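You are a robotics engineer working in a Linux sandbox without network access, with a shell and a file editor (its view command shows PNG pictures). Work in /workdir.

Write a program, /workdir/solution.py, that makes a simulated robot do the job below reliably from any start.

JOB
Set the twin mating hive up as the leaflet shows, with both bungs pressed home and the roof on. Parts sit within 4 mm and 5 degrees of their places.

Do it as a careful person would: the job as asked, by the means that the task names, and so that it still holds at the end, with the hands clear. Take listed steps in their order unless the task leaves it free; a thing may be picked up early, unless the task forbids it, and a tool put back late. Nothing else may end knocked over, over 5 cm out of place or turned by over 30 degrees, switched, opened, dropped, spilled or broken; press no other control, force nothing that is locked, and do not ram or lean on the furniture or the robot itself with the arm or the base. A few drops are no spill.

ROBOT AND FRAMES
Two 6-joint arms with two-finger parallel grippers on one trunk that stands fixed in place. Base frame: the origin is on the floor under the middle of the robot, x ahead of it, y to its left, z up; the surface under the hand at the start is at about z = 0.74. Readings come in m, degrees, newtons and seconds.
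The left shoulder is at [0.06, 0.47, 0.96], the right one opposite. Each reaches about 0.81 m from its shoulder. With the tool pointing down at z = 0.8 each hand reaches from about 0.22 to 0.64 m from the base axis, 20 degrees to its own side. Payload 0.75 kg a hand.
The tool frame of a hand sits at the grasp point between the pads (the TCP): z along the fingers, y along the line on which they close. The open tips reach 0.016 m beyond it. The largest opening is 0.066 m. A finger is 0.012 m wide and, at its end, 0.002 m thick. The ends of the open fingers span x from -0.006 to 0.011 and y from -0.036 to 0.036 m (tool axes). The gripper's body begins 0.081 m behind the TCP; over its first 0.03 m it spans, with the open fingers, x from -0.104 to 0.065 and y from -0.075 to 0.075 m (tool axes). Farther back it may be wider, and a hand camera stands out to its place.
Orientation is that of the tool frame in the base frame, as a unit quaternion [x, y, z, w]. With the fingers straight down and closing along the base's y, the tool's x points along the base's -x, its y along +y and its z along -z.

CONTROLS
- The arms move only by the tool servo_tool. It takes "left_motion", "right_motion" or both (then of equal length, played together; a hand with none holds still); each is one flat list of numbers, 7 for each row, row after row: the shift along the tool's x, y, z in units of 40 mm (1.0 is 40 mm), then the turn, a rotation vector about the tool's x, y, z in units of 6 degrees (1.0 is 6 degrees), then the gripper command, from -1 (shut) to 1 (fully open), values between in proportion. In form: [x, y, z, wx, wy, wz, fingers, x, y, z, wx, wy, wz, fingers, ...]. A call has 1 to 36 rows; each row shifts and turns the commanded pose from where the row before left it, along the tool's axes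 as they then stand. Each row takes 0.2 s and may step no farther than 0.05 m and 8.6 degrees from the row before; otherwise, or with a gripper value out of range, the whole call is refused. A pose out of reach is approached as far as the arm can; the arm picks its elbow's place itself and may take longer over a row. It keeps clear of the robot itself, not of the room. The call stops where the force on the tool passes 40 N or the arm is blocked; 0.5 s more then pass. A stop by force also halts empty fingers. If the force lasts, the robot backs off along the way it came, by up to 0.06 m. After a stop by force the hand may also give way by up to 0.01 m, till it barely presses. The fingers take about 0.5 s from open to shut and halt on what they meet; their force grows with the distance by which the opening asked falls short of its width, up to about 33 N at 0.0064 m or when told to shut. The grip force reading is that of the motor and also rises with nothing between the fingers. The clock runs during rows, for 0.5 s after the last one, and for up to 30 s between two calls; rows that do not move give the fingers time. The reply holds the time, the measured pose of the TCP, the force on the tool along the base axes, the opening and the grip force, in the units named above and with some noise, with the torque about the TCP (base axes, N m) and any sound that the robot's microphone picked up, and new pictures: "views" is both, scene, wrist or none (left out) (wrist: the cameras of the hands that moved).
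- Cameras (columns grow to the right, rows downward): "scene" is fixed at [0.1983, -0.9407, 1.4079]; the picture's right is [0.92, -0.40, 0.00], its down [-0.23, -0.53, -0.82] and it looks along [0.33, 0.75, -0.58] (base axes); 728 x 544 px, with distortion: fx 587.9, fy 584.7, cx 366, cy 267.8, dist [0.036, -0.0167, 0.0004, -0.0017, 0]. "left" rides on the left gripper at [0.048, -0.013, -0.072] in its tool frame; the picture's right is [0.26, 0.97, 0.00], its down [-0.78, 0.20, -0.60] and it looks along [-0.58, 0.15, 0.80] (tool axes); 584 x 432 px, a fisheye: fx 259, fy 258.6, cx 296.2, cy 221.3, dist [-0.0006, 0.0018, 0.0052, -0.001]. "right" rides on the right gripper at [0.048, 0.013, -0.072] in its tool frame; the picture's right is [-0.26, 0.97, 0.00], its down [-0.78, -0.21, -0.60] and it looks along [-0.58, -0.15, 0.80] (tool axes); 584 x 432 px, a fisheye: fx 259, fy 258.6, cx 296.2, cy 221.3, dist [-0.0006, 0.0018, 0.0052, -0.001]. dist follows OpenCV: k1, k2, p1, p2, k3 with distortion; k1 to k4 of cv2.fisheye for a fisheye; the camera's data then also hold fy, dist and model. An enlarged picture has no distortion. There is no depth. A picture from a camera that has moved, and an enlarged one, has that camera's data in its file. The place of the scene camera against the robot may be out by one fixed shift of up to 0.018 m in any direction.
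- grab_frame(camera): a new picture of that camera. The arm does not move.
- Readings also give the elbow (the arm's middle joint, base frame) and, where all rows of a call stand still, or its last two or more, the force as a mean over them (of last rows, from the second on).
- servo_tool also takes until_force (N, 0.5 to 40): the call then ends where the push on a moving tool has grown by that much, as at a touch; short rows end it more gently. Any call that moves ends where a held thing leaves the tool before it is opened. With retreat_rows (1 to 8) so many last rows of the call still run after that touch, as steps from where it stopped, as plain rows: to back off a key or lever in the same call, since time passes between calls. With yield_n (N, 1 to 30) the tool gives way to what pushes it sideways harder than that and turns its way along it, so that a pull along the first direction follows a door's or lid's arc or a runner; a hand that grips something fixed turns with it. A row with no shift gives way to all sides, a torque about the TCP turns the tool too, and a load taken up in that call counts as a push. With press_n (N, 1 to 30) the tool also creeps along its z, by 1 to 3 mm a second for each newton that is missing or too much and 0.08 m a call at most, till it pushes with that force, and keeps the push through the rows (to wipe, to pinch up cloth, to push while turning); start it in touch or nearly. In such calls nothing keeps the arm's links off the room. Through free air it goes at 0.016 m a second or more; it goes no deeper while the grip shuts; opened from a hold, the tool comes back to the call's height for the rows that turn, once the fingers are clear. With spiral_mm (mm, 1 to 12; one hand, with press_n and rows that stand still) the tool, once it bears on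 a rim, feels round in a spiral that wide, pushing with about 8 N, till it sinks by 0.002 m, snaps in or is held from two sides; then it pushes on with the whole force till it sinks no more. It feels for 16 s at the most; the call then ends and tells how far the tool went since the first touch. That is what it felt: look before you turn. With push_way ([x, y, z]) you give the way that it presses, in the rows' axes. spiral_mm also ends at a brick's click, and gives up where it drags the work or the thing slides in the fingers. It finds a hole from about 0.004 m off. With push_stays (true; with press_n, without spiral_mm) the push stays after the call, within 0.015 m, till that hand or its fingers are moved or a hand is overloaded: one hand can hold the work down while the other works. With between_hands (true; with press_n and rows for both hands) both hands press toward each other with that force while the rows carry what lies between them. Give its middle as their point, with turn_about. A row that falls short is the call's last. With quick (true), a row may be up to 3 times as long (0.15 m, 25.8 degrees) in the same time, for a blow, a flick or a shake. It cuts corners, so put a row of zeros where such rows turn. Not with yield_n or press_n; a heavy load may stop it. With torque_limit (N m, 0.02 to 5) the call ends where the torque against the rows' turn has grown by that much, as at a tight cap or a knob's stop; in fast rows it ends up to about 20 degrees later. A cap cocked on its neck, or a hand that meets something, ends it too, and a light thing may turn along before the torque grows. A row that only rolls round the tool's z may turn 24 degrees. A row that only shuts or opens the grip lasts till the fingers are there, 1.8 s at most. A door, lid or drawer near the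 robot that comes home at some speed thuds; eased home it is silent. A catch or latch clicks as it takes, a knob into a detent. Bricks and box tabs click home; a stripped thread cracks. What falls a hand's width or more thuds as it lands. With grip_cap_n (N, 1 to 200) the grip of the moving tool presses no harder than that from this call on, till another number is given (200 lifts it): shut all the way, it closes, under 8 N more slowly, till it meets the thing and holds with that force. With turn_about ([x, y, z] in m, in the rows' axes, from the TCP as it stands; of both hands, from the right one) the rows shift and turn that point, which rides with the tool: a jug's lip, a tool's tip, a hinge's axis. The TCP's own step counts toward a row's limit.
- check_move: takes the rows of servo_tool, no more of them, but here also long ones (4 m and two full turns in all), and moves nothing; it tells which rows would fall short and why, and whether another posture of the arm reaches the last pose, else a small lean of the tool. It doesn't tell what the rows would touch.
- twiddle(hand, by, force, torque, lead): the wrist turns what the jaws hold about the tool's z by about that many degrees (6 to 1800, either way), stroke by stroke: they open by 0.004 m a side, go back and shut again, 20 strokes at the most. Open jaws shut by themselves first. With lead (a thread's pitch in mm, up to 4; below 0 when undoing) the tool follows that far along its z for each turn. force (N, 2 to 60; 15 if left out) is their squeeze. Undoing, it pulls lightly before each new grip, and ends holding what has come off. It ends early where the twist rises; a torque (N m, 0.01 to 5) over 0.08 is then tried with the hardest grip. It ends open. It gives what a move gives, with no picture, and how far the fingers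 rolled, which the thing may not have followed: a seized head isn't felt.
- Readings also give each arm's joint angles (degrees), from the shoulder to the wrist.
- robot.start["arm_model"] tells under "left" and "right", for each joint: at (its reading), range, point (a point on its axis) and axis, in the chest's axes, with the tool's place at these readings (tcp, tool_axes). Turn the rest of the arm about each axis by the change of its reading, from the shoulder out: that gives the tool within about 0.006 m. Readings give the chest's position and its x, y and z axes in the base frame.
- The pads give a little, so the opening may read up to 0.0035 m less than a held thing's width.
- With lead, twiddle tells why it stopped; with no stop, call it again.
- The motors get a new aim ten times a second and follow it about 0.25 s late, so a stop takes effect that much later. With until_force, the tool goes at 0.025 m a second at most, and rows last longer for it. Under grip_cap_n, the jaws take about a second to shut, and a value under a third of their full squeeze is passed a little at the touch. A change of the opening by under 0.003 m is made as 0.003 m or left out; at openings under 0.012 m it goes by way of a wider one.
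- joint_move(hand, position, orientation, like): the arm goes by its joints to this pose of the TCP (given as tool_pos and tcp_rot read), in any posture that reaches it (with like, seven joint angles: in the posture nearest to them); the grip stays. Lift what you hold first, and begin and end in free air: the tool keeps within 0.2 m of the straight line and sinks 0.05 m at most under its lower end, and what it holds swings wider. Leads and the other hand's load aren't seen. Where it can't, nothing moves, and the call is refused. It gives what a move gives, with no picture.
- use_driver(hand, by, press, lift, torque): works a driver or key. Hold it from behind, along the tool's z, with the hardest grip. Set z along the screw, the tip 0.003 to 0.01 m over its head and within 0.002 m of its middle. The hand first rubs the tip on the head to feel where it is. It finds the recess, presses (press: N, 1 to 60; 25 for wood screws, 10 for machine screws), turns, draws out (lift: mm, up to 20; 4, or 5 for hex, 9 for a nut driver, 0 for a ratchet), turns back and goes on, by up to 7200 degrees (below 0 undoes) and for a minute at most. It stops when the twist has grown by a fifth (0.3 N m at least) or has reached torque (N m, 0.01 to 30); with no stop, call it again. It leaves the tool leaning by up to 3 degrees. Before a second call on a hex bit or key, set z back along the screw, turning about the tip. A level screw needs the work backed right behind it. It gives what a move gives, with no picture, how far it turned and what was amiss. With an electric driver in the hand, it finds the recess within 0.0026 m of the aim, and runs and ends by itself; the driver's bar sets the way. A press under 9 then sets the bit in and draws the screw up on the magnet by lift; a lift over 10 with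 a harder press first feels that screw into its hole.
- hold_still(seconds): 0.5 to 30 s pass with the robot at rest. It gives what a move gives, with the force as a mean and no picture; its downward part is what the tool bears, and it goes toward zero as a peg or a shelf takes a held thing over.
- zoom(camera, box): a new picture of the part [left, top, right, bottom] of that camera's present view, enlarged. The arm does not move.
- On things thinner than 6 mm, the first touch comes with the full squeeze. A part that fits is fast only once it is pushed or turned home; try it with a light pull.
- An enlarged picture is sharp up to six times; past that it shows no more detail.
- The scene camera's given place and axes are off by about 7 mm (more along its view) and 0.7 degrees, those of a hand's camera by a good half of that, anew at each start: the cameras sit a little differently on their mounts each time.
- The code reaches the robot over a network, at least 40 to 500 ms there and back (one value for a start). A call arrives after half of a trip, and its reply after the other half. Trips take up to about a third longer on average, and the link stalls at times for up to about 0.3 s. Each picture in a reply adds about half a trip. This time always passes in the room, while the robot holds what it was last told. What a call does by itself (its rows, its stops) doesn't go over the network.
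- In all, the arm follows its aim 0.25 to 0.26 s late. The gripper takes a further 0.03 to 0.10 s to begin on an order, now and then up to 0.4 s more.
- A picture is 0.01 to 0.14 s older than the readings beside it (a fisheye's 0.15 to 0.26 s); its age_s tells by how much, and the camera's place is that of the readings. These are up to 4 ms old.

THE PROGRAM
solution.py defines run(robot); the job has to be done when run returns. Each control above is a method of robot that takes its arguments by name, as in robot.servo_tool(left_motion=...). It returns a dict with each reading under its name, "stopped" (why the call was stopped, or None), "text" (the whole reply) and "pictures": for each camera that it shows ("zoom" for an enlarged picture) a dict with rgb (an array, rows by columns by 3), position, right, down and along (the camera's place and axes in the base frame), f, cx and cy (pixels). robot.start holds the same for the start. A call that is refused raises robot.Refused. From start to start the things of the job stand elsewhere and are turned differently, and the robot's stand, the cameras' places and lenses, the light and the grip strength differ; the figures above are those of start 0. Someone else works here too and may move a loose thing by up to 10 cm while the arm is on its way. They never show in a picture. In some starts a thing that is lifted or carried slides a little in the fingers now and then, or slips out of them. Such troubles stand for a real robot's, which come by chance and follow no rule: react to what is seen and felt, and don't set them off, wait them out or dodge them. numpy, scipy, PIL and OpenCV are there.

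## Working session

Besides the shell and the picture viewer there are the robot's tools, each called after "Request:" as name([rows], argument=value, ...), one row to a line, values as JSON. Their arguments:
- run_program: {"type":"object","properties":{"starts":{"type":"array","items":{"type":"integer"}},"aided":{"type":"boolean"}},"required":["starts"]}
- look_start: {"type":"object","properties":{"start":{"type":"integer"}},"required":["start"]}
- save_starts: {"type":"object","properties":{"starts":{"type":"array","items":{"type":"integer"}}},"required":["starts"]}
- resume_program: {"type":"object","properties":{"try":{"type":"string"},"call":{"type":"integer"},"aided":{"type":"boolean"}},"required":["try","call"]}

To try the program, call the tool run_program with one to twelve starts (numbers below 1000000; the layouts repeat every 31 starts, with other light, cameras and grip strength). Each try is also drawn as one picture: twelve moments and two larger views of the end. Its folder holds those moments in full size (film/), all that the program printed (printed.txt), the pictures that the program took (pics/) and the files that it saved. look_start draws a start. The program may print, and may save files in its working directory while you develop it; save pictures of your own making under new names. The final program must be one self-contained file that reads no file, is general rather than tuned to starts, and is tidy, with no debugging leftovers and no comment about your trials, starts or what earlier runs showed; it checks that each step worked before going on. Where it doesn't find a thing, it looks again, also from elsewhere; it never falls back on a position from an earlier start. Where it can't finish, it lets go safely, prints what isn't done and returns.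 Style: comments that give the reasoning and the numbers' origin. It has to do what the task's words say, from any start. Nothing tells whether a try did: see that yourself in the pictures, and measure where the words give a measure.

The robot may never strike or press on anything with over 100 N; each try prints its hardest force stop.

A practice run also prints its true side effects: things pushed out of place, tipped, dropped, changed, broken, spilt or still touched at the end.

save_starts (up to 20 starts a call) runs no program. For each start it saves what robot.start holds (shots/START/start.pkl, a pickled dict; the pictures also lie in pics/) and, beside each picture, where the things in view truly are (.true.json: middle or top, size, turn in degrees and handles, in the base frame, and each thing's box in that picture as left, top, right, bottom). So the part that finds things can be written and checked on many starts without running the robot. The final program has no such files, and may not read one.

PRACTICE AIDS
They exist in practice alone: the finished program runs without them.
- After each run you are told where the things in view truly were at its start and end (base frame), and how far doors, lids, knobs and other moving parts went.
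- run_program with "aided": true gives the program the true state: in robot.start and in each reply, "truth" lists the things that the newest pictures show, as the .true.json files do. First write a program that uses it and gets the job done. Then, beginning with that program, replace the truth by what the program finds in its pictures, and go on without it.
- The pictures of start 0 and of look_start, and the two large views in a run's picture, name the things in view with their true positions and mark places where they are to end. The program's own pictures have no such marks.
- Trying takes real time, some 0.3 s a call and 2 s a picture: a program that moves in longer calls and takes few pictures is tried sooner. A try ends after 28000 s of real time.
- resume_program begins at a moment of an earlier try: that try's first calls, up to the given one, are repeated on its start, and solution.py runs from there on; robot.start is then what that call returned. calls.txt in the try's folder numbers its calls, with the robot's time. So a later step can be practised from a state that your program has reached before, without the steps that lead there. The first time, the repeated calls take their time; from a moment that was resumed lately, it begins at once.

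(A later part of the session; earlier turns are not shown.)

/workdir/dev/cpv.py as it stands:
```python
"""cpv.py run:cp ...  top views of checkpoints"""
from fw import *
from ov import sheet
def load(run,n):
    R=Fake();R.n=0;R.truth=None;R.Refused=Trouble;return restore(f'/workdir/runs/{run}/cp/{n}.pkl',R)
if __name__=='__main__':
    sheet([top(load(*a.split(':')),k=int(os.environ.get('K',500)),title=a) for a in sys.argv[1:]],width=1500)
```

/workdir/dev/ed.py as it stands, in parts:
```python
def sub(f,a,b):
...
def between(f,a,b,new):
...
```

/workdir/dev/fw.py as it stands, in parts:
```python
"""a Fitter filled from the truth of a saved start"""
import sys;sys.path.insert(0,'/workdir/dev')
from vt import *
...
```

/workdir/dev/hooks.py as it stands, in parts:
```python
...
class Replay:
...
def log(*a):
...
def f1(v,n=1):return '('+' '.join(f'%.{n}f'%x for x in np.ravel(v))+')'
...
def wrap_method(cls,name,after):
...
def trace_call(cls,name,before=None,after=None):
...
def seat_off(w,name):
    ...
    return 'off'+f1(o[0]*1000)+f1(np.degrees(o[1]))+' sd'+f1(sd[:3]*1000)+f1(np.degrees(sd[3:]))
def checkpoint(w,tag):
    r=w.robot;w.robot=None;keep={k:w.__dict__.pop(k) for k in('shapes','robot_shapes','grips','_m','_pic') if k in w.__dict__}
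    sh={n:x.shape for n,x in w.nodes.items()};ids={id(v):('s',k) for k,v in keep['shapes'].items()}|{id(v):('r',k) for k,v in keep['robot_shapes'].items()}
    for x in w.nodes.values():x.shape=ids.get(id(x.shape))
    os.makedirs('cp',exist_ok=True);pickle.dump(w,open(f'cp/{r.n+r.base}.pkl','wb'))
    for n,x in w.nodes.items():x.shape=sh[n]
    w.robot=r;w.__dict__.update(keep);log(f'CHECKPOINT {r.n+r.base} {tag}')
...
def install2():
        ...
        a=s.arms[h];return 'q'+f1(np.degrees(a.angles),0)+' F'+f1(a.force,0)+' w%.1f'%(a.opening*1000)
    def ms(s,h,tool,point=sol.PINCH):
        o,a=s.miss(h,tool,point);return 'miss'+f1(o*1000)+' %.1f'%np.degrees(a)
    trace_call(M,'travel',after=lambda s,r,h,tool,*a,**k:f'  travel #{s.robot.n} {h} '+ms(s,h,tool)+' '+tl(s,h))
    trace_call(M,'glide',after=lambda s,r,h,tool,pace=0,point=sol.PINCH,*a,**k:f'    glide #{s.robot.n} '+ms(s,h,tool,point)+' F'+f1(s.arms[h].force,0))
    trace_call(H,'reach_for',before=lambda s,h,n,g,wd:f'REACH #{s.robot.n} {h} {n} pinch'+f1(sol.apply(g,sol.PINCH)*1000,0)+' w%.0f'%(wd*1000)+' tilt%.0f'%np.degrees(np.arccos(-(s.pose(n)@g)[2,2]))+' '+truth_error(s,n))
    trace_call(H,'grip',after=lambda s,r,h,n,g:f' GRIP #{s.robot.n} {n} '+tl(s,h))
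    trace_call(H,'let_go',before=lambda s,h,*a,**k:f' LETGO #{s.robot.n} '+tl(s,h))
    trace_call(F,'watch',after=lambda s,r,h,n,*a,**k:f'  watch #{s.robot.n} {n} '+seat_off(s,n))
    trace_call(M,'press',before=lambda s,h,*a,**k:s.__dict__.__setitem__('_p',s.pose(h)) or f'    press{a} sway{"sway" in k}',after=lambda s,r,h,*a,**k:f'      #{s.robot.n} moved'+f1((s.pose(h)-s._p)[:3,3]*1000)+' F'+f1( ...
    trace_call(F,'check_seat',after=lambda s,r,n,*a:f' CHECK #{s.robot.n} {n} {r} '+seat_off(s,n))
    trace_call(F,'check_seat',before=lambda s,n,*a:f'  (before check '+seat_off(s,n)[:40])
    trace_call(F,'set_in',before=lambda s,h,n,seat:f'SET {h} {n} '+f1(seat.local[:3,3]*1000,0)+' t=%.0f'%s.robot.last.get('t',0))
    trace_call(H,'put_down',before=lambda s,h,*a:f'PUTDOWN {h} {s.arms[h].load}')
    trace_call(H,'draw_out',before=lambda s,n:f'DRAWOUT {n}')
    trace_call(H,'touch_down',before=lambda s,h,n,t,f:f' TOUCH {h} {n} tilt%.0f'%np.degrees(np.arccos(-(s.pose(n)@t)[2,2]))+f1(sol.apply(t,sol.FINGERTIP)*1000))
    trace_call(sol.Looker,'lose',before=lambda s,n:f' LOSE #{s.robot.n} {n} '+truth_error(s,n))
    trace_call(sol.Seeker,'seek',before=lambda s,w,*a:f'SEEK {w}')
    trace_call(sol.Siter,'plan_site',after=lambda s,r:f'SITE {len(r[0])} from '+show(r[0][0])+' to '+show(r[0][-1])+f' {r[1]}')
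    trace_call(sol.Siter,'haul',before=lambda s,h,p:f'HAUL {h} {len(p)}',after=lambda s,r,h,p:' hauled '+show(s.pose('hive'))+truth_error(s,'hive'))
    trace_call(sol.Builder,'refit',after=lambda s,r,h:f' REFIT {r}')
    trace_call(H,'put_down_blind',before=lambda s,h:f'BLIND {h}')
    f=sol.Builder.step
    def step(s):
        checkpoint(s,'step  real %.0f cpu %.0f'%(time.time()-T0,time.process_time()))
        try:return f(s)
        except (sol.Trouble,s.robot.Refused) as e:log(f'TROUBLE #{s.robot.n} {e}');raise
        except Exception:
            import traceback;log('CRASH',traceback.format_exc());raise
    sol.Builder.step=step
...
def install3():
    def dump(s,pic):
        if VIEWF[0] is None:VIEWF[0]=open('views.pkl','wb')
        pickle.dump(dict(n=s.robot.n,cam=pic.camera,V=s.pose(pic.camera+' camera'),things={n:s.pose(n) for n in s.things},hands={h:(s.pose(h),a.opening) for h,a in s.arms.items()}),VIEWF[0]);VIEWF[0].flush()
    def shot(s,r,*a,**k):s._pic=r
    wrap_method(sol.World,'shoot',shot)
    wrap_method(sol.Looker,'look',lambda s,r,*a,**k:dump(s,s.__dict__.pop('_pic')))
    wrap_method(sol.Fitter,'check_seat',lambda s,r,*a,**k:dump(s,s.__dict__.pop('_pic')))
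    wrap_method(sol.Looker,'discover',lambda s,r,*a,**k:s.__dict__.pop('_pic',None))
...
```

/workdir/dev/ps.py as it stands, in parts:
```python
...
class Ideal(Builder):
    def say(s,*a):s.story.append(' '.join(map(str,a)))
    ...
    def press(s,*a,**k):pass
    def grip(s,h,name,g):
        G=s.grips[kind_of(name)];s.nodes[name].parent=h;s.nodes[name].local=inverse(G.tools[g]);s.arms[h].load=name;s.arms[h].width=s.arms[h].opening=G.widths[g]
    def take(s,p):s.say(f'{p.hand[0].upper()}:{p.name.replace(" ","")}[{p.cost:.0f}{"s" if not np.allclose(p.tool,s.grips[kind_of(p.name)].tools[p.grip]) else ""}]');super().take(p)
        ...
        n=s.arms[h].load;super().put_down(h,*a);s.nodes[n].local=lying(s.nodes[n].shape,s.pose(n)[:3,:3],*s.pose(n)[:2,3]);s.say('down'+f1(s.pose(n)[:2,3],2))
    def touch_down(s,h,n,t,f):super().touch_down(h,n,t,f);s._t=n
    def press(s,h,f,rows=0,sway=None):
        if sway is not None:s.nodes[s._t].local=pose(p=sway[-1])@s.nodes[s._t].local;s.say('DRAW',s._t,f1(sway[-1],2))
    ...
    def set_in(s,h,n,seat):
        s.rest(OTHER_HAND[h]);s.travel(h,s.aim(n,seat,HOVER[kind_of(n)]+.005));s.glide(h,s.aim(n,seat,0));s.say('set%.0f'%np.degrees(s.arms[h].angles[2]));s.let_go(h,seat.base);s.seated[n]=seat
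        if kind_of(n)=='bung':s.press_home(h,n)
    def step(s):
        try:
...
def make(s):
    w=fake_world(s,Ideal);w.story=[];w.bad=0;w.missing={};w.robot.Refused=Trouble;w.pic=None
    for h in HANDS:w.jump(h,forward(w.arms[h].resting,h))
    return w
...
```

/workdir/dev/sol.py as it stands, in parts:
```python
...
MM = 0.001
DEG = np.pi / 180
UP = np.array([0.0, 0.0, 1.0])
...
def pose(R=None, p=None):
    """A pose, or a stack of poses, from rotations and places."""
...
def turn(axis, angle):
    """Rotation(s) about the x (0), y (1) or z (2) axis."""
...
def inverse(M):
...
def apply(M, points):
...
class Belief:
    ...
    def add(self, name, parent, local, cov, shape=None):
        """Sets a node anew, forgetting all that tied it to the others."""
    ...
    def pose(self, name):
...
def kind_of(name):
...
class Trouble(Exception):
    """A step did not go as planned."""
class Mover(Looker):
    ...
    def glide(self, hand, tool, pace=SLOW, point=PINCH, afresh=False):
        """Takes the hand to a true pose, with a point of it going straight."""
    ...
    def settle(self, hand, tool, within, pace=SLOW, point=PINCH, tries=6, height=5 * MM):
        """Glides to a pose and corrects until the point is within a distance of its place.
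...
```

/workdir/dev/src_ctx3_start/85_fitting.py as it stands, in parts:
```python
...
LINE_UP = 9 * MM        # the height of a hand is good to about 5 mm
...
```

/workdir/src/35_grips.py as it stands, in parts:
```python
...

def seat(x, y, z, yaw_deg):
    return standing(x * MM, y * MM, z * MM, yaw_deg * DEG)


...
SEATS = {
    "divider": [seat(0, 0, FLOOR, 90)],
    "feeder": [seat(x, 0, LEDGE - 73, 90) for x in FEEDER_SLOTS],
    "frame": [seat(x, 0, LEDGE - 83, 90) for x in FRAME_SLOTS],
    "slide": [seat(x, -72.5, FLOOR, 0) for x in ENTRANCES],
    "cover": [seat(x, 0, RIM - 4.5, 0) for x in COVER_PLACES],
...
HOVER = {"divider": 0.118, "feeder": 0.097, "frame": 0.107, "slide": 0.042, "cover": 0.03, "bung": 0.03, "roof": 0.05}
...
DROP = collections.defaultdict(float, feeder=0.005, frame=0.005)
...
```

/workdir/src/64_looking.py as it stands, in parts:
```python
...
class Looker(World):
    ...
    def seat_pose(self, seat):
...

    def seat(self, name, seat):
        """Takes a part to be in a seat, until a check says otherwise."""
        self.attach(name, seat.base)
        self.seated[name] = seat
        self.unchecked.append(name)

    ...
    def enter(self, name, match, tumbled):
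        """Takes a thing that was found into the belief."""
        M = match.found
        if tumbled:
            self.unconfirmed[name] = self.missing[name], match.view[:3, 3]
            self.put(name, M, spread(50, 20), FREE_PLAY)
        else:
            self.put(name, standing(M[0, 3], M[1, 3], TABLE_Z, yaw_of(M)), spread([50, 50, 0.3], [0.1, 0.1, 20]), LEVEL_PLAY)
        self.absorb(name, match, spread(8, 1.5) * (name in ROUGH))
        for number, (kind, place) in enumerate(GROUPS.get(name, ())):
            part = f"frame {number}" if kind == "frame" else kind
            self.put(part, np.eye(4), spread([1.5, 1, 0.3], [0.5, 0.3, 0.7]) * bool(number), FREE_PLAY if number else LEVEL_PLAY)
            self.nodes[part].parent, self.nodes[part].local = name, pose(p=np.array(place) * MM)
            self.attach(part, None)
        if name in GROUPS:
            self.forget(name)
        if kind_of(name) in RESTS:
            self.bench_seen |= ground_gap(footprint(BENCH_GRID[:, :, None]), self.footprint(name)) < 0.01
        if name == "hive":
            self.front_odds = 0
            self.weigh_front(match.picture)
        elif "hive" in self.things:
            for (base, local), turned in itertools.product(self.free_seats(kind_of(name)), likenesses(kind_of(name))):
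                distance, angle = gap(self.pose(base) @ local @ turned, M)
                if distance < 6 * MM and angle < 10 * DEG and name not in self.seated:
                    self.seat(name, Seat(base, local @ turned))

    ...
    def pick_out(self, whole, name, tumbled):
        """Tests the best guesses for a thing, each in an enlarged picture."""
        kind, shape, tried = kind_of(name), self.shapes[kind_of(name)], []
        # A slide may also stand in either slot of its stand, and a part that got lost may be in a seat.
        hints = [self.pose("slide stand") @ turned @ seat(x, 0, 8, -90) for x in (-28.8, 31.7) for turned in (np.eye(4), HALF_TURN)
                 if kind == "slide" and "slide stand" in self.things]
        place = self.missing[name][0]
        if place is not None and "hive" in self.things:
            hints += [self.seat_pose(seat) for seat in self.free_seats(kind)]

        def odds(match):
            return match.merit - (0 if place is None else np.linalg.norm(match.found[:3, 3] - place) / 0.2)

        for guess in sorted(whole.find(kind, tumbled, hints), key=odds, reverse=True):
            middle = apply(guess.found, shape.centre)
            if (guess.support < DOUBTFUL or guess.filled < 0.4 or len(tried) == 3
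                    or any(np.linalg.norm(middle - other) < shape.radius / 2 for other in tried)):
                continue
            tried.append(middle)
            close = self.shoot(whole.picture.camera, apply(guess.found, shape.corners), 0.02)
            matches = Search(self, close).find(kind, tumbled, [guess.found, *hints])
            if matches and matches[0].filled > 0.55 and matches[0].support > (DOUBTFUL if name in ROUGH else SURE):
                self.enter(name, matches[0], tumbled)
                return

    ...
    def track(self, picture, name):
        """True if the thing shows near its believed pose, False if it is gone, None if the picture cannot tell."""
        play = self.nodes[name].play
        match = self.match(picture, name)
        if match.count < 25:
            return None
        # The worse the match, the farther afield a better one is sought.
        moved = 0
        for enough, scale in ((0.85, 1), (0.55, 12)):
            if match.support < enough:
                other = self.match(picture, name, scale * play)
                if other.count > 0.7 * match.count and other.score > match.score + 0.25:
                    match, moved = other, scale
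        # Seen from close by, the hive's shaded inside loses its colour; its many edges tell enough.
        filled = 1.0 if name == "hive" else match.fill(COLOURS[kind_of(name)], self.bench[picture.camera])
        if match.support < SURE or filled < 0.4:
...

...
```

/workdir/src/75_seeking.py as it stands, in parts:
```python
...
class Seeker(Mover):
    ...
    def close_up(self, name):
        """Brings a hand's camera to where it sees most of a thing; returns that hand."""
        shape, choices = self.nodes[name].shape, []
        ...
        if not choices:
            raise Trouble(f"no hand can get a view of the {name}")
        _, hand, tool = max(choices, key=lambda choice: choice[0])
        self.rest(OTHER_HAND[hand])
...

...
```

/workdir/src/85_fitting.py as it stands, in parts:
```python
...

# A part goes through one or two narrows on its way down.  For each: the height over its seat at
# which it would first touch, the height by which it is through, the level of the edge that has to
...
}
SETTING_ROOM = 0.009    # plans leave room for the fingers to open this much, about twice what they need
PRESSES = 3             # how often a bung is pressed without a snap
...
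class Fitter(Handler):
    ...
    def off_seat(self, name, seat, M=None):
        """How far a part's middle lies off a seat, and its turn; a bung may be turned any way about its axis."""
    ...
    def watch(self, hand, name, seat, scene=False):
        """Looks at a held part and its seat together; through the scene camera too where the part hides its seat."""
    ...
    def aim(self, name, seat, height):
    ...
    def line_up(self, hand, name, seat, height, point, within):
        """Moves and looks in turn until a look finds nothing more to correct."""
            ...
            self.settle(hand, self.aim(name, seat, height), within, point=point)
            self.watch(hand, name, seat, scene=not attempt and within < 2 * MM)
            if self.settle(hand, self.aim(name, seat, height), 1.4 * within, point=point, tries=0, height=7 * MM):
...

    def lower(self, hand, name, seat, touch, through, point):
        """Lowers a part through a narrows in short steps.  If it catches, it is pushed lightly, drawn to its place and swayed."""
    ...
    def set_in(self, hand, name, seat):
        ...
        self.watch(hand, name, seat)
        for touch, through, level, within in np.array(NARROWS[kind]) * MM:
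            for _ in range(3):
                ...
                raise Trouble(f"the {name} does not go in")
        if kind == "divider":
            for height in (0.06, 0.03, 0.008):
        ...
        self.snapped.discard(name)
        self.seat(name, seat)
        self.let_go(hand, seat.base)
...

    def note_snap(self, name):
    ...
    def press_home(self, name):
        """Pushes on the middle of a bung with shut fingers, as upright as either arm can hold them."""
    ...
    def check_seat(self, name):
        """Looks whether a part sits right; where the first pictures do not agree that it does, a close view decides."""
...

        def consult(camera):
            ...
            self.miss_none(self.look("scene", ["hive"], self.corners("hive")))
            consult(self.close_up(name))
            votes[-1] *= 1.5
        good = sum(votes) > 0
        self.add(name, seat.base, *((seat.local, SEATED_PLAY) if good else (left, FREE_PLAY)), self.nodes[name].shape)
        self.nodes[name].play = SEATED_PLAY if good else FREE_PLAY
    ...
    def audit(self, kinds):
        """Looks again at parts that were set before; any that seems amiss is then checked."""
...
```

```bash
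cd /workdir; cat > /tmp/e3.py <<'E'
import sys,re;sys.path.insert(0,'/workdir/dev')
from ed import *
s=open('/workdir/src/35_grips.py').read();s=s.replace('def seat(x','def placed(x').replace('[seat(','[placed(');open('/workdir/src/35_grips.py','w').write(s)
sub('64_looking.py','turned @ seat(x, 0, 8, -90)','turned @ placed(x, 0, 8, -90)')
sub('64_looking.py','def seat(self, name, seat):','def assume_seated(self, name, seat):')
sub('64_looking.py','self.seat(name, Seat','self.assume_seated(name, Seat')
f='85_fitting.py'
sub(f,'self.seat(name, seat)','self.assume_seated(name, seat)')
between(f,'# A part goes through one','SETTING_ROOM =','''# Each part has a narrows on its way down: the height over its seat at which it would first touch,
# the height by which it is through, the level of the edge that has to enter, and how exactly that
# is lined up (mm).
NARROWS = {"divider": (105, 92, 0, 0.8), "feeder": (13, 8, 73, 1), "frame": (13, 8, 83, 1), "slide": (32, 3, 0, 0.8),
           "cover": (4.5, 2, 0, 1), "bung": (6, 3.2, 0, 0.8), "roof": (17, 3, 0, 1.2)}
''')
between(f,'        for touch, through, level, within in','        if kind == "divider":','''        touch, through, level, within = np.array(NARROWS[kind]) * MM
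        if DROP[kind]:
            # Up to its lugs a hanging part has 8 mm of room all round.
            self.settle(hand, self.aim(name, seat, HOVER[kind]), 3 * MM, height=0.015)
        for _ in range(3):
            point = apply(self.nodes[name].local, level * UP)
            self.line_up(hand, name, seat, touch + LINE_UP, point, within)
            sunk = self.lower(hand, name, seat, touch, through, point)
            # The hand also sinks where the part turns between the fingers instead of going in.
            self.watch(hand, name, seat, scene=True)
            off, turned = self.off_seat(name, seat)
            if np.linalg.norm(turned) > 10 * DEG:
                raise Trouble(f"the {name} has turned in the fingers")
            if off[2] + 0.6 * np.linalg.norm(turned[:2]) * self.nodes[name].shape.radius < through + (3 if sunk else 1) * MM:
                break
        else:
            raise Trouble(f"the {name} does not go in")
''')
sub(f,'scene=not attempt and within < 2 * MM','scene=not attempt')
sub(f,'''            consult(self.close_up(name))
            votes[-1] *= 1.5
        good = sum(votes) > 0
''','''            hand = self.close_up(name)
            if hand:
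                consult(hand)
                votes[-1] *= 1.5
        good = sum(votes) >= 0
''')
sub('75_seeking.py','''            raise Trouble(f"no hand can get a view of the {name}")
''','''            return None
''')
sub('75_seeking.py','returns that hand."""','returns that hand, if there is one."""')
h='/workdir/dev/hooks.py'
sub(h,"lambda s,h,n,t,f:f' TOUCH","lambda s,h,n,t:f' TOUCH")
sub(h,"    trace_call(F,'set_in'","""    trace_call(F,'vote',after=lambda s,r,p,n,seat:f'   vote #{s.robot.n} {p.camera} {n} {r} '+' '.join('s%.2f/%.2f n%d'%(m.support,m.score,m.count) for m in s._m))
    trace_call(F,'audit',after=lambda s,r,k:f'AUDIT #{s.robot.n} {k} {s.unchecked}')
    trace_call(M,'nudge',before=lambda s,h,o:f'   nudge {h} '+f1(o*1000,0))
    trace_call(sol.Seeker,'close_up',after=lambda s,r,n:f'CLOSEUP #{s.robot.n} {n} {r}')
    trace_call(F,'set_in'""")
sub(h,"{n} {r} '+seat_off(s,n))\n    trace_call(F,'check_seat',before","{n} '+seat_off(s,n)+' TRUE '+true_off(s,n))\n    trace_call(F,'check_seat',before")
sub(h,"{n} '+seat_off(s,n))\n    trace_call(M,'press'","{n} '+seat_off(s,n)[:40]+' TRUE '+true_off(s,n))\n    trace_call(M,'press'")
sub(h,"def checkpoint(","""def true_off(w,name):
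    NM={'divider':'divider','frame':'mini frame','feeder':'mini feeder','cover':'inner cover','roof':'mating hive roof','slide':'queen guard slide','bung':'cork bung'}
    k=sol.kind_of(name);tr=getattr(w.robot,'truth',None) or [];hv=[t for t in tr if t['name']=='twin mating hive'];T=[t for t in tr if t['name']==NM[k]]
    if not hv or not T:return ''
    hv=hv[0];Rz=sol.turn(2,np.radians(hv['yaw']));o=np.array(hv['centre'])+Rz@[0,.010,0];o[2]=.74
    d,t=min((((np.array(t['centre'])-o)@Rz-sol.apply(S,w.shapes[k].centre),t) for t in T for S in sol.SEATS[k]),key=lambda e:np.linalg.norm(e[0]))
    return f1(d*1000,0)+'t%d'%t['tilt']
def checkpoint(""")
sub(h,"wrap_method(sol.Fitter,'check_seat',lambda s,r,*a,**k:dump(s,s.__dict__.pop('_pic')))","wrap_method(sol.Fitter,'vote',lambda s,r,*a,**k:dump(s,s.__dict__.pop('_pic')));wrap_method(sol.Fitter,'audit',lambda s,r,*a,**k:dump(s,s.__dict__.pop('_pic')))")
sub(h,"        except Exception:\n            import traceback;log('CRASH',traceback.format_exc());raise","        except Exception:\n            import traceback;log('CRASH',traceback.format_exc());raise")
p='/workdir/dev/ps.py'
sub(p,"def touch_down(s,h,n,t,f):super().touch_down(h,n,t,f);s._t=n","def touch_down(s,h,n,t):super().touch_down(h,n,t);s._t=n;s.say('t%.0f'%np.degrees(np.arccos(-(s.pose(n)@t)[2,2])))\n    def audit(s,k):pass\n    def check_seat(s,n):s.unchecked.remove(n)\n    def note_snap(s,n):s.snapped.add(n)")
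sub(p,"def press(s,h,f,rows=0,sway=None):","def press(s,h,f,rows=0,sway=None,way=None):")
sub(p,"s.glide(h,s.aim(n,seat,0));s.say('set%.0f'%np.degrees(s.arms[h].angles[2]))","s.glide(h,s.aim(n,seat,DROP[kind_of(n)]));s.say('set%.0f/%.0f'%(np.degrees(s.arms[h].angles[2]),np.degrees(np.arccos(-s.pose(h)[2,2]))));s.nodes[n].local=inverse(s.pose(h))@s.seat_pose(seat)")
sub(p,"        if kind_of(n)=='bung':s.press_home(h,n)\n","")
sub(p,"w.story=[];w.bad=0;","w.story=[];w.bad=0;w.mishaps=(Trouble,);")
E
python /tmp/e3.py && python build.py && cd dev && grep -n "class Fake" -A3 vt.py; grep -n "seat(" vt.py fw.py cpv.py; export OMP_NUM_THREADS=1; (O=/workdir/v/p1.png timeout 560 python ps.py 0 2 10 > /tmp/p1.txt 2>&1 &  O=/workdir/v/p2.png timeout 560 python ps.py 13 11 8 > /tmp/p2.txt 2>&1; wait); cat /tmp/p1.txt /tmp/p2.txt | cut -c1-900
```

```text
62:class Fake: pass
63-def shot(s):
64-    """start, truth and the undistorted scene picture"""
65-    import json
Traceback (most recent call last):
  File "/workdir/dev/ps.py", line 50, in <module>
    t=time.time();w=make(s);a=top(w,k=350,title=str(s))
                    ~~~~^^^
  File "/workdir/dev/ps.py", line 44, in make
    w=fake_world(s,Ideal);w.story=[];w.bad=0;w.mishaps=(Trouble,);w.missing={};w.robot.Refused=Trouble;w.pic=None
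  File "/workdir/dev/fw.py", line 6, in fake_world
    r,truth,_=shot(s);R=Fake();R.start=r;R.truth=truth;R.n=0;w=(cls or Fitter)(R);cnt=collections.Counter()
                                                               ~~~~~~~~~~~~~~~^^^
  File "/workdir/dev/sol.py", line 2646, in __init__
    self.mishaps = Trouble, robot.Refused, ValueError, LookupError
                            ^^^^^^^^^^^^^
AttributeError: 'Fake' object has no attribute 'Refused'
Traceback (most recent call last):
  File "/workdir/dev/ps.py", line 50, in <module>
    t=time.time();w=make(s);a=top(w,k=350,title=str(s))
                    ~~~~^^^
  File "/workdir/dev/ps.py", line 44, in make
    w=fake_world(s,Ideal);w.story=[];w.bad=0;w.mishaps=(Trouble,);w.missing={};w.robot.Refused=Trouble;w.pic=None
  File "/workdir/dev/fw.py", line 6, in fake_world
    r,truth,_=shot(s);R=Fake();R.start=r;R.truth=truth;R.n=0;w=(cls or Fitter)(R);cnt=collections.Counter()
                                                               ~~~~~~~~~~~~~~~^^^
  File "/workdir/dev/sol.py", line 2646, in __init__
    self.mishaps = Trouble, robot.Refused, ValueError, LookupError
                            ^^^^^^^^^^^^^
AttributeError: 'Fake' object has no attribute 'Refused'
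```

```bash
cd /workdir/dev; sed -i 's/^class Fake: pass/class Fake: Refused=Trouble/' vt.py; export OMP_NUM_THREADS=1; (O=/workdir/v/p1.png timeout 560 python ps.py 0 2 10 > /tmp/p1.txt 2>&1 &  O=/workdir/v/p2.png timeout 560 python ps.py 13 11 8 > /tmp/p2.txt 2>&1; wait); cat /tmp/p1.txt /tmp/p2.txt | cut -c1-900
```

```text
Traceback (most recent call last):
  File "/workdir/dev/ps.py", line 51, in <module>
    try:r=w.work()
          ~~~~~~^^
  File "/workdir/dev/sol.py", line 2726, in work
    if not self.step():
           ~~~~~~~~~^^
  File "/workdir/dev/ps.py", line 36, in step
    was=s.sited;r=super().step()
                  ~~~~~~~~~~~~^^
  File "/workdir/dev/sol.py", line 2664, in step
    self.deliver(holder)
    ~~~~~~~~~~~~^^^^^^^^
  File "/workdir/dev/sol.py", line 2277, in deliver
    cost += 9 * arm.attempts
                ^^^^^^^^^^^^
AttributeError: 'Arm' object has no attribute 'attempts'
Traceback (most recent call last):
  File "/workdir/dev/ps.py", line 51, in <module>
    try:r=w.work()
          ~~~~~~^^
  File "/workdir/dev/sol.py", line 2726, in work
    if not self.step():
           ~~~~~~~~~^^
  File "/workdir/dev/ps.py", line 36, in step
    was=s.sited;r=super().step()
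                  ~~~~~~~~~~~~^^
  File "/workdir/dev/sol.py", line 2664, in step
    self.deliver(holder)
    ~~~~~~~~~~~~^^^^^^^^
  File "/workdir/dev/sol.py", line 2277, in deliver
    cost += 9 * arm.attempts
                ^^^^^^^^^^^^
AttributeError: 'Arm' object has no attribute 'attempts'
```

```bash
cd /workdir/dev; sed -i 's/s.arms\[h\].load=name;/s.arms[h].load=name;s.arms[h].attempts=0;/' ps.py; export OMP_NUM_THREADS=1; (O=/workdir/v/p1.png timeout 560 python ps.py 0 2 10 > /tmp/p1.txt 2>&1 &  O=/workdir/v/p2.png timeout 560 python ps.py 13 11 8 > /tmp/p2.txt 2>&1; wait); cat /tmp/p1.txt /tmp/p2.txt | cut -c1-1100
```

```text
0 None 94s L:feeder1[2] down(0.65 0.33) L:cover1[3] down(0.32 0.14) R:cover2[4] down(0.71 -0.52) DRAGr12(0.40 -0.07)-164 L:divider[1] set76/38 L:feeder1[4] set62/22 L:feeder2[5] set55/23 L:frame4[2] set57/30 L:frame3[3] set59/23 L:frame2[4] set63/30 L:frame1[5] set67/30 R:slide2[11] pass set80/22 R:slide1[13] pass set92/22 R:cover2[2] set80/23 L:cover1[3] set48/15 R:bung1[1] set55/7 t6 R:bung2[2] set103/23 t4 R:roof[1] set94/30
2 None 108s L:feeder2[1] down(0.38 0.35) L:cover1[7] down(0.73 0.40) R:cover2[7] down(0.34 -0.55) DRAGr17(0.40 0.03)-95 L:divider[1] set80/30 L:feeder1[3] set92/15 L:feeder2[6] set55/30 L:frame2[2] set90/23 L:frame3[2] set61/30 L:frame1[4] set68/8 L:frame4[4] set73/30 R:slide1[10] pass set76/30 t16 DRAW slide 2 (-0.07 0.00 0.00) R:slide2[10] pass set102/15 R:cover2[2] set65/38 L:cover1[5] set89/30 R:bung2[1] set67/7 t2 R:bung1[2] set51/30 t1 R:roof[1] set62/23
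10 None 75s L:cover1[4] down(0.40 0.53) L:cover2[5] down(0.60 0.55) DRAGl12(0.38 0.06)-91 L:divider[1] set91/30 L:feeder2[3] set78/15 L:feeder1[4] set57/23 L:frame4[2] set69/23 L:frame3[2] set104/30 L:frame1[3] set76/0 L:frame2[3] set61/0 R:slide2[10] pass set85/30 R:slide1[10] pass set115/30 L:cover2[2] set81/22 L:cover1[2] set117/38 R:bung2[2] set74/22 t3 t45 DRAW bung 1 (-0.07 0.00 0.00) L:bung1[4] set103/30 t1 R:roof[1] set72/37
13 None 61s L:divider[4] set52/37 L:feeder1[3] set57/15 L:feeder2[20] down(0.59 0.48) L:feeder2[13] pass set66/23 L:frame4[2] set62/30 L:frame3[5] set56/38 L:frame2[9] set47/45 L:frame1[12] pass set64/23 R:slide1[9] pass set89/45 R:slide2[11] pass set46/45 L:cover1[2] set68/23 R:cover2[2] set57/15 R:bung2[2] set52/22 t17 R:bung1[18] down(0.36 -0.02) L:bung1[1] set48/15 t17 R:roof[1] set53/45
11 None 86s R:cover2[3] down(0.58 -0.26) L:cover1[4] down(0.33 0.39) DRAGr16(0.39 -0.07)-119 L:divider[1] set64/30 L:feeder2[3] set64/15 R:feeder1[5] set90/23 L:frame4[2] set68/23 L:frame3[3] set57/30 L:frame2[4] set60/23 L:frame1[4] set57/30 R:slide1[2] set95/8 R:slide2[10] pass set94/22 R:cover2[2] set80/30 L:cover1[2] set83/30 R:bung2[1] set54/8 t6 R:bung1[1] set104/15 t2 R:roof[1] set65/0
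8 None 85s R:cover2[4] down(0.69 -0.38) L:cover1[4] down(0.32 0.49) DRAGl10(0.36 0.01)-104 L:divider[1] set87/30 L:feeder2[3] set95/15 L:feeder1[5] set50/23 L:frame4[2] set64/23 L:frame3[2] set94/23 L:frame2[3] set65/0 L:frame1[3] set60/8 R:slide1[12] pass set114/30 t26 DRAW slide 2 (-0.05 -0.05 0.00) R:slide2[19] pass pass set85/15 L:cover1[2] set51/30 R:cover2[3] set51/30 R:bung1[1] set80/7 t2 R:bung2[10] set63/45 t2 R:roof[1] set85/30
```

Request:
run_program(starts=[2,16,12,13], aided=true)

```text
start 2: the program ran to its end; ended at 1305 s after 402 calls; force stops 1, the hardest at 40 N; side effects: none; picture: runs/025_start2/film.png
truly, at the start (base frame, m): twin mating hive middle [0.574, -0.093, 0.797], turned -95.0 degrees; divider middle [0.405, 0.252, 0.8], turned 0.0 degrees; mini frame middle [0.58, 0.257, 0.799], turned 0.0 degrees; mini frame middle [0.58, 0.209, 0.799], turned 0.0 degrees; mini frame middle [0.58, 0.161, 0.799], turned 0.0 degrees; mini frame middle [0.58, 0.113, 0.799], turned 0.0 degrees; mini feeder middle [0.576, 0.356, 0.78], turned 37.0 degrees; queen guard slide middle [0.521, -0.337, 0.744], turned 55.0 degrees; inner cover middle [0.38, 0.01, 0.752], turned -19.0 degrees; mini feeder middle [0.393, 0.156, 0.78], turned 13.0 degrees; queen guard slide middle [0.657, -0.372, 0.744], turned -180.0 degrees; inner cover middle [0.399, -0.174, 0.752], turned 1.0 degrees; mating hive roof middle [0.565, -0.525, 0.775], turned -171.0 degrees; cork bung middle [0.368, -0.393, 0.749], turned 82.0 degrees; cork bung middle [0.599, -0.284, 0.749], turned 83.0 degrees; comb section middle [0.369, 0.922, 0.794], turned -89.0 degrees
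truly, at the end (base frame, m): twin mating hive middle [0.575, -0.093, 0.797], turned -95.0 degrees; divider middle [0.405, 0.252, 0.8], turned 0.0 degrees; mini frame middle [0.58, 0.257, 0.799], turned 0.0 degrees; mini frame middle [0.58, 0.209, 0.799], turned 0.0 degrees; mini frame middle [0.58, 0.161, 0.799], turned 0.0 degrees; mini frame middle [0.58, 0.113, 0.799], turned 0.0 degrees; mini feeder middle [0.576, 0.356, 0.78], turned 37.0 degrees; queen guard slide middle [0.506, -0.027, 0.777], turned -95.0 degrees; inner cover middle [0.38, 0.01, 0.752], turned -19.0 degrees; mini feeder middle [0.393, 0.156, 0.78], turned 13.0 degrees; queen guard slide middle [0.684, -0.297, 0.752], turned 105.0 degrees; inner cover middle [0.399, -0.174, 0.752], turned 1.0 degrees; mating hive roof middle [0.599, -0.578, 0.775], turned 179.0 degrees; cork bung middle [0.368, -0.393, 0.749], turned 82.0 degrees; cork bung middle [0.599, -0.284, 0.749], turned 83.0 degrees; comb section middle [0.369, 0.922, 0.794], turned -89.0 degrees
Not done: the slide 2 is not where it was.  Still to be set: slide, cover, bung, roof.

start 16: the program ran to its end; ended at 1885 s after 818 calls; force stops 2, the hardest at 40 N; side effects: none; picture: runs/025_start16/film.png
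truly, at the start (base frame, m): twin mating hive middle [0.619, -0.074, 0.797], turned 8.0 degrees; divider middle [0.405, 0.302, 0.8], turned 0.0 degrees; mini frame middle [0.58, 0.307, 0.799], turned 0.0 degrees; mini frame middle [0.58, 0.259, 0.799], turned 0.0 degrees; mini frame middle [0.58, 0.211, 0.799], turned 0.0 degrees; mini frame middle [0.58, 0.163, 0.799], turned 0.0 degrees; mini feeder middle [0.531, 0.085, 0.78], turned 11.0 degrees; queen guard slide middle [0.339, -0.255, 0.775], turned -90.0 degrees; inner cover middle [0.37, 0.044, 0.752], turned 2.0 degrees; mini feeder middle [0.541, 0.4, 0.78], turned -93.0 degrees; queen guard slide middle [0.355, -0.331, 0.744], turned -44.0 degrees; inner cover middle [0.363, -0.137, 0.752], turned 7.0 degrees; mating hive roof middle [0.582, -0.402, 0.775], turned 7.0 degrees; cork bung middle [0.541, -0.259, 0.749], turned 173.0 degrees; cork bung middle [0.616, -0.249, 0.749], turned 89.0 degrees; comb section middle [0.369, 0.972, 0.794], turned -89.0 degrees
truly, at the end (base frame, m): twin mating hive middle [0.499, -0.095, 0.797], turned -8.0 degrees; divider middle [0.405, 0.302, 0.8], turned 0.0 degrees; mini frame middle [0.58, 0.307, 0.799], turned 0.0 degrees; mini frame middle [0.58, 0.259, 0.799], turned 0.0 degrees; mini frame middle [0.58, 0.211, 0.799], turned 0.0 degrees; mini frame middle [0.58, 0.163, 0.799], turned 0.0 degrees; mini feeder middle [0.531, 0.085, 0.78], turned 11.0 degrees; queen guard slide middle [0.549, -0.176, 0.777], turned -8.0 degrees; mini feeder middle [0.541, 0.4, 0.78], turned -93.0 degrees; queen guard slide middle [0.429, -0.16, 0.777], turned -8.0 degrees; mating hive roof middle [0.499, -0.084, 0.875], turned 173.0 degrees; comb section middle [0.369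, 0.972, 0.794], turned -89.0 degrees; comb section middle [0.451, 0.972, 0.794], turned -90.0 degrees
truly, parts that move: brown honey box left front ear turns from 90 (shut) to 0 (open) degrees: -0 at the start, -0 to -0 on the way, -0 at the end

start 12: the program ran to its end; ended at 1117 s after 510 calls; force stops 0; side effects: none; picture: runs/025_start12/film.png
truly, at the start (base frame, m): twin mating hive middle [0.507, -0.05, 0.797], turned -91.0 degrees; divider middle [0.355, 0.302, 0.8], turned 0.0 degrees; mini frame middle [0.53, 0.307, 0.799], turned 0.0 degrees; mini frame middle [0.53, 0.259, 0.799], turned 0.0 degrees; mini frame middle [0.53, 0.211, 0.799], turned 0.0 degrees; mini frame middle [0.53, 0.163, 0.799], turned 0.0 degrees; mini feeder middle [0.337, 0.175, 0.78], turned -173.0 degrees; queen guard slide middle [0.289, -0.255, 0.775], turned -90.0 degrees; inner cover middle [0.307, 0.05, 0.752], turned 6.0 degrees; mini feeder middle [0.321, 0.36, 0.78], turned -163.0 degrees; queen guard slide middle [0.42, -0.242, 0.744], turned 58.0 degrees; inner cover middle [0.328, -0.126, 0.752], turned 4.0 degrees; mating hive roof middle [0.43, -0.473, 0.775], turned 121.0 degrees; cork bung middle [0.536, -0.249, 0.749], turned -146.0 degrees; cork bung middle [0.61, -0.25, 0.749], turned -47.0 degrees
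truly, at the end (base frame, m): twin mating hive middle [0.507, -0.05, 0.797], turned -91.0 degrees; divider middle [0.355, 0.302, 0.8], turned 0.0 degrees; mini frame middle [0.53, 0.307, 0.799], turned 0.0 degrees; mini frame middle [0.53, 0.259, 0.799], turned 0.0 degrees; mini frame middle [0.53, 0.211, 0.799], turned 0.0 degrees; mini frame middle [0.53, 0.163, 0.799], turned 0.0 degrees; mini feeder middle [0.337, 0.175, 0.78], turned -173.0 degrees; queen guard slide middle [0.434, 0.011, 0.777], turned -91.0 degrees; inner cover middle [0.307, 0.05, 0.752], turned 6.0 degrees; mini feeder middle [0.321, 0.36, 0.78], turned -163.0 degrees; queen guard slide middle [0.635, -0.398, 0.744], turned 45.0 degrees; inner cover middle [0.328, -0.126, 0.752], turned 4.0 degrees; mating hive roof middle [0.43, -0.473, 0.775], turned 121.0 degrees; comb section middle [0.319, 0.972, 0.794], turned -89.0 degrees; comb section middle [0.401, 0.972, 0.794], turned -90.0 degrees
Not done: the slide 2 is not where it was.  Still to be set: slide, cover, bung, roof.

start 13: the program ran to its end; ended at 936 s after 446 calls; force stops 0; side effects: none; picture: runs/025_start13/film.png
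truly, at the start (base frame, m): twin mating hive middle [0.516, 0.002, 0.797], turned -89.0 degrees; divider middle [0.355, 0.352, 0.8], turned 0.0 degrees; mini frame middle [0.53, 0.357, 0.799], turned 0.0 degrees; mini frame middle [0.53, 0.309, 0.799], turned 0.0 degrees; mini frame middle [0.53, 0.261, 0.799], turned 0.0 degrees; mini frame middle [0.53, 0.213, 0.799], turned 0.0 degrees; mini feeder middle [0.335, 0.255, 0.78], turned -117.0 degrees; queen guard slide middle [0.271, -0.253, 0.752], turned -151.0 degrees; inner cover middle [0.339, 0.099, 0.752], turned 4.0 degrees; mini feeder middle [0.574, 0.434, 0.78], turned 30.0 degrees; queen guard slide middle [0.435, -0.2, 0.744], turned 82.0 degrees; inner cover middle [0.341, -0.083, 0.752], turned -12.0 degrees; mating hive roof middle [0.529, -0.409, 0.775], turned 40.0 degrees; cork bung middle [0.647, -0.21, 0.749], turned -137.0 degrees; cork bung middle [0.582, -0.197, 0.749], turned -154.0 degrees
truly, at the end (base frame, m): twin mating hive middle [0.517, 0.003, 0.797], turned -90.0 degrees; divider middle [0.355, 0.352, 0.8], turned 0.0 degrees; mini frame middle [0.53, 0.357, 0.799], turned 0.0 degrees; mini frame middle [0.53, 0.309, 0.799], turned 0.0 degrees; mini frame middle [0.53, 0.261, 0.799], turned 0.0 degrees; mini frame middle [0.53, 0.213, 0.799], turned 0.0 degrees; mini feeder middle [0.335, 0.255, 0.78], turned -117.0 degrees; queen guard slide middle [0.443, -0.058, 0.777], turned -90.0 degrees; inner cover middle [0.526, 0.065, 0.862], turned -90.0 degrees; mini feeder middle [0.574, 0.434, 0.78], turned 30.0 degrees; queen guard slide middle [0.443, 0.063, 0.777], turned -90.0 degrees; inner cover middle [0.527, -0.061, 0.862], turned 90.0 degrees; mating hive roof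 middle [0.527, 0.004, 0.875], turned 90.0 degrees; comb section middle [0.319, 1.022, 0.794], turned -89.0 degrees; comb section middle [0.401, 1.022, 0.794], turned -90.0 degrees
```

```bash
cd /workdir && ls && wc -l src/* && ls runs | tail -20 && dev/hl 025_start12 | cut -c1-6000
```

```text
bak
build.py
dev
dump.py
mont.py
pics
runs
shots
solution.py
src
start0
v
    14 src/00_head.py
    95 src/10_geometry.py
   203 src/20_shapes.py
   136 src/30_arms.py
   135 src/35_grips.py
    93 src/40_belief.py
   231 src/50_vision.py
   160 src/60_world.py
   169 src/62_search.py
   195 src/64_looking.py
   275 src/70_motion.py
   108 src/75_seeking.py
   376 src/80_handling.py
   263 src/85_fitting.py
   175 src/88_siting.py
   132 src/90_job.py
  2760 total
018_start13
019_start13
020_start13
021_start0
021_start1
021_start7
021_start8
022_start11
022_start12
022_start13
022_start16
022_start2
022_start8
023_start0
024_start13
024_start2
025_start12
025_start13
025_start16
025_start2
025_start12 #32R:slide1 putdown #52R:slide2 [#56 slide 2 is not where it was] seek #65R:slide1 pass #77L:slide1 set OK. #113R:slide2 putdown #134R:slide2 putdown #155R:slide2 putdown #176R:slide2 putdown #196R:slide2 putdown #217R:slide2 putdown #237R:slide2 putdown #258R:slide2 putdown #278R:slide2 putdown #299R:slide2 putdown #320R:slide2 putdown #340R:slide2 [#353 slide 2 is not where it was] refitT putdown #369R:slide2 putdown #390R:slide2 putdown #409R:slide2 putdown #429R:slide2 putdown #450R:slide2 putdown #470R:slide2 putdown #490R:slide2 putdown END real 1491 cpu 150 MEM 360.676
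```

```bash
cd /workdir && dev/hl 025_start2 | cut -c1-6000; cat dev/hl; cat dev/lg
```

```text
025_start2 #31R:slide1 pass #43L:slide1 set ~ ~ OK. drawout touch ~ #101R:slide2 [#108 slide 2 is not where it was] seek drawout touch ~ drawout touch ~ drawout touch ~ drawout touch ~ seek drawout touch ~ #189R:slide2 [#192 slide 2 is not where it was] seek drawout touch ~ drawout touch ~ drawout touch ~ drawout touch ~ drawout touch ~ drawout touch ~ drawout touch ~ drawout touch ~ drawout touch ~ #320R:slide2 [#325 slide 2 is not where it was] seek drawout touch [#340 R arm row 8 (R): force on tool passed its lim] seek #351R:slide2 [#355 slide 2 has moved] #360R:roof putdown #381R:slide2 [#390 slide 2 is not where it was] putdown END real 1689 cpu 381 MEM 430.404
#!/usr/bin/env python
"""hl RUN [from-call]: one-line story"""
import sys,re
out=[];n0=int(sys.argv[2]) if len(sys.argv)>2 else 0;n=0
for l in open(f'/workdir/runs/{sys.argv[1]}/log.txt'):
    w=l.split();m=re.search(r'#(\d+)',l)
    if m:n=int(m[1])
    if not w or n<n0:continue
    sh=lambda s:s.replace('right','R').replace('left','L').replace('the ','')
    if w[0]=='REACH':out.append(f"{w[1]}{w[2][0].upper()}:{''.join(w[3:[i for i,x in enumerate(w) if x.startswith('pinch')][0]])}")
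    elif w[0]=='SET':out.append('set')
    elif w[0]=='CHECK':out.append('OK.')
    elif w[0] in('PASS','PUTDOWN','DRAWOUT','SEEK','BLIND','HAUL','TOUCH'):out.append(w[0].lower())
    elif w[0]=='REFIT':out.append('refit'+w[1][0])
    elif w[0]=='press(2,)' and 'swayTrue' in l:out.append('~')
    elif w[0]=='TROUBLE':out.append('['+sh(' '.join(w[1:]))[:75].replace('stopped: stopped in row','row').replace(' hand)',')')+']')
    elif w[0]=='NOTE' and 'heard' in l:out.append('<'+' '.join(w[3:])+'>')
    elif w[0] in('CRASH','END'):out.append(l.strip())
print(sys.argv[1],' '.join(out))
#!/bin/bash
# lg RUN [extra filter]
grep -v "^   track\|^   find\|^ enter\|glide\|^   front${2:+\\|$2}" /workdir/runs/$1/log.txt | cut -c1-${W:-170}
```

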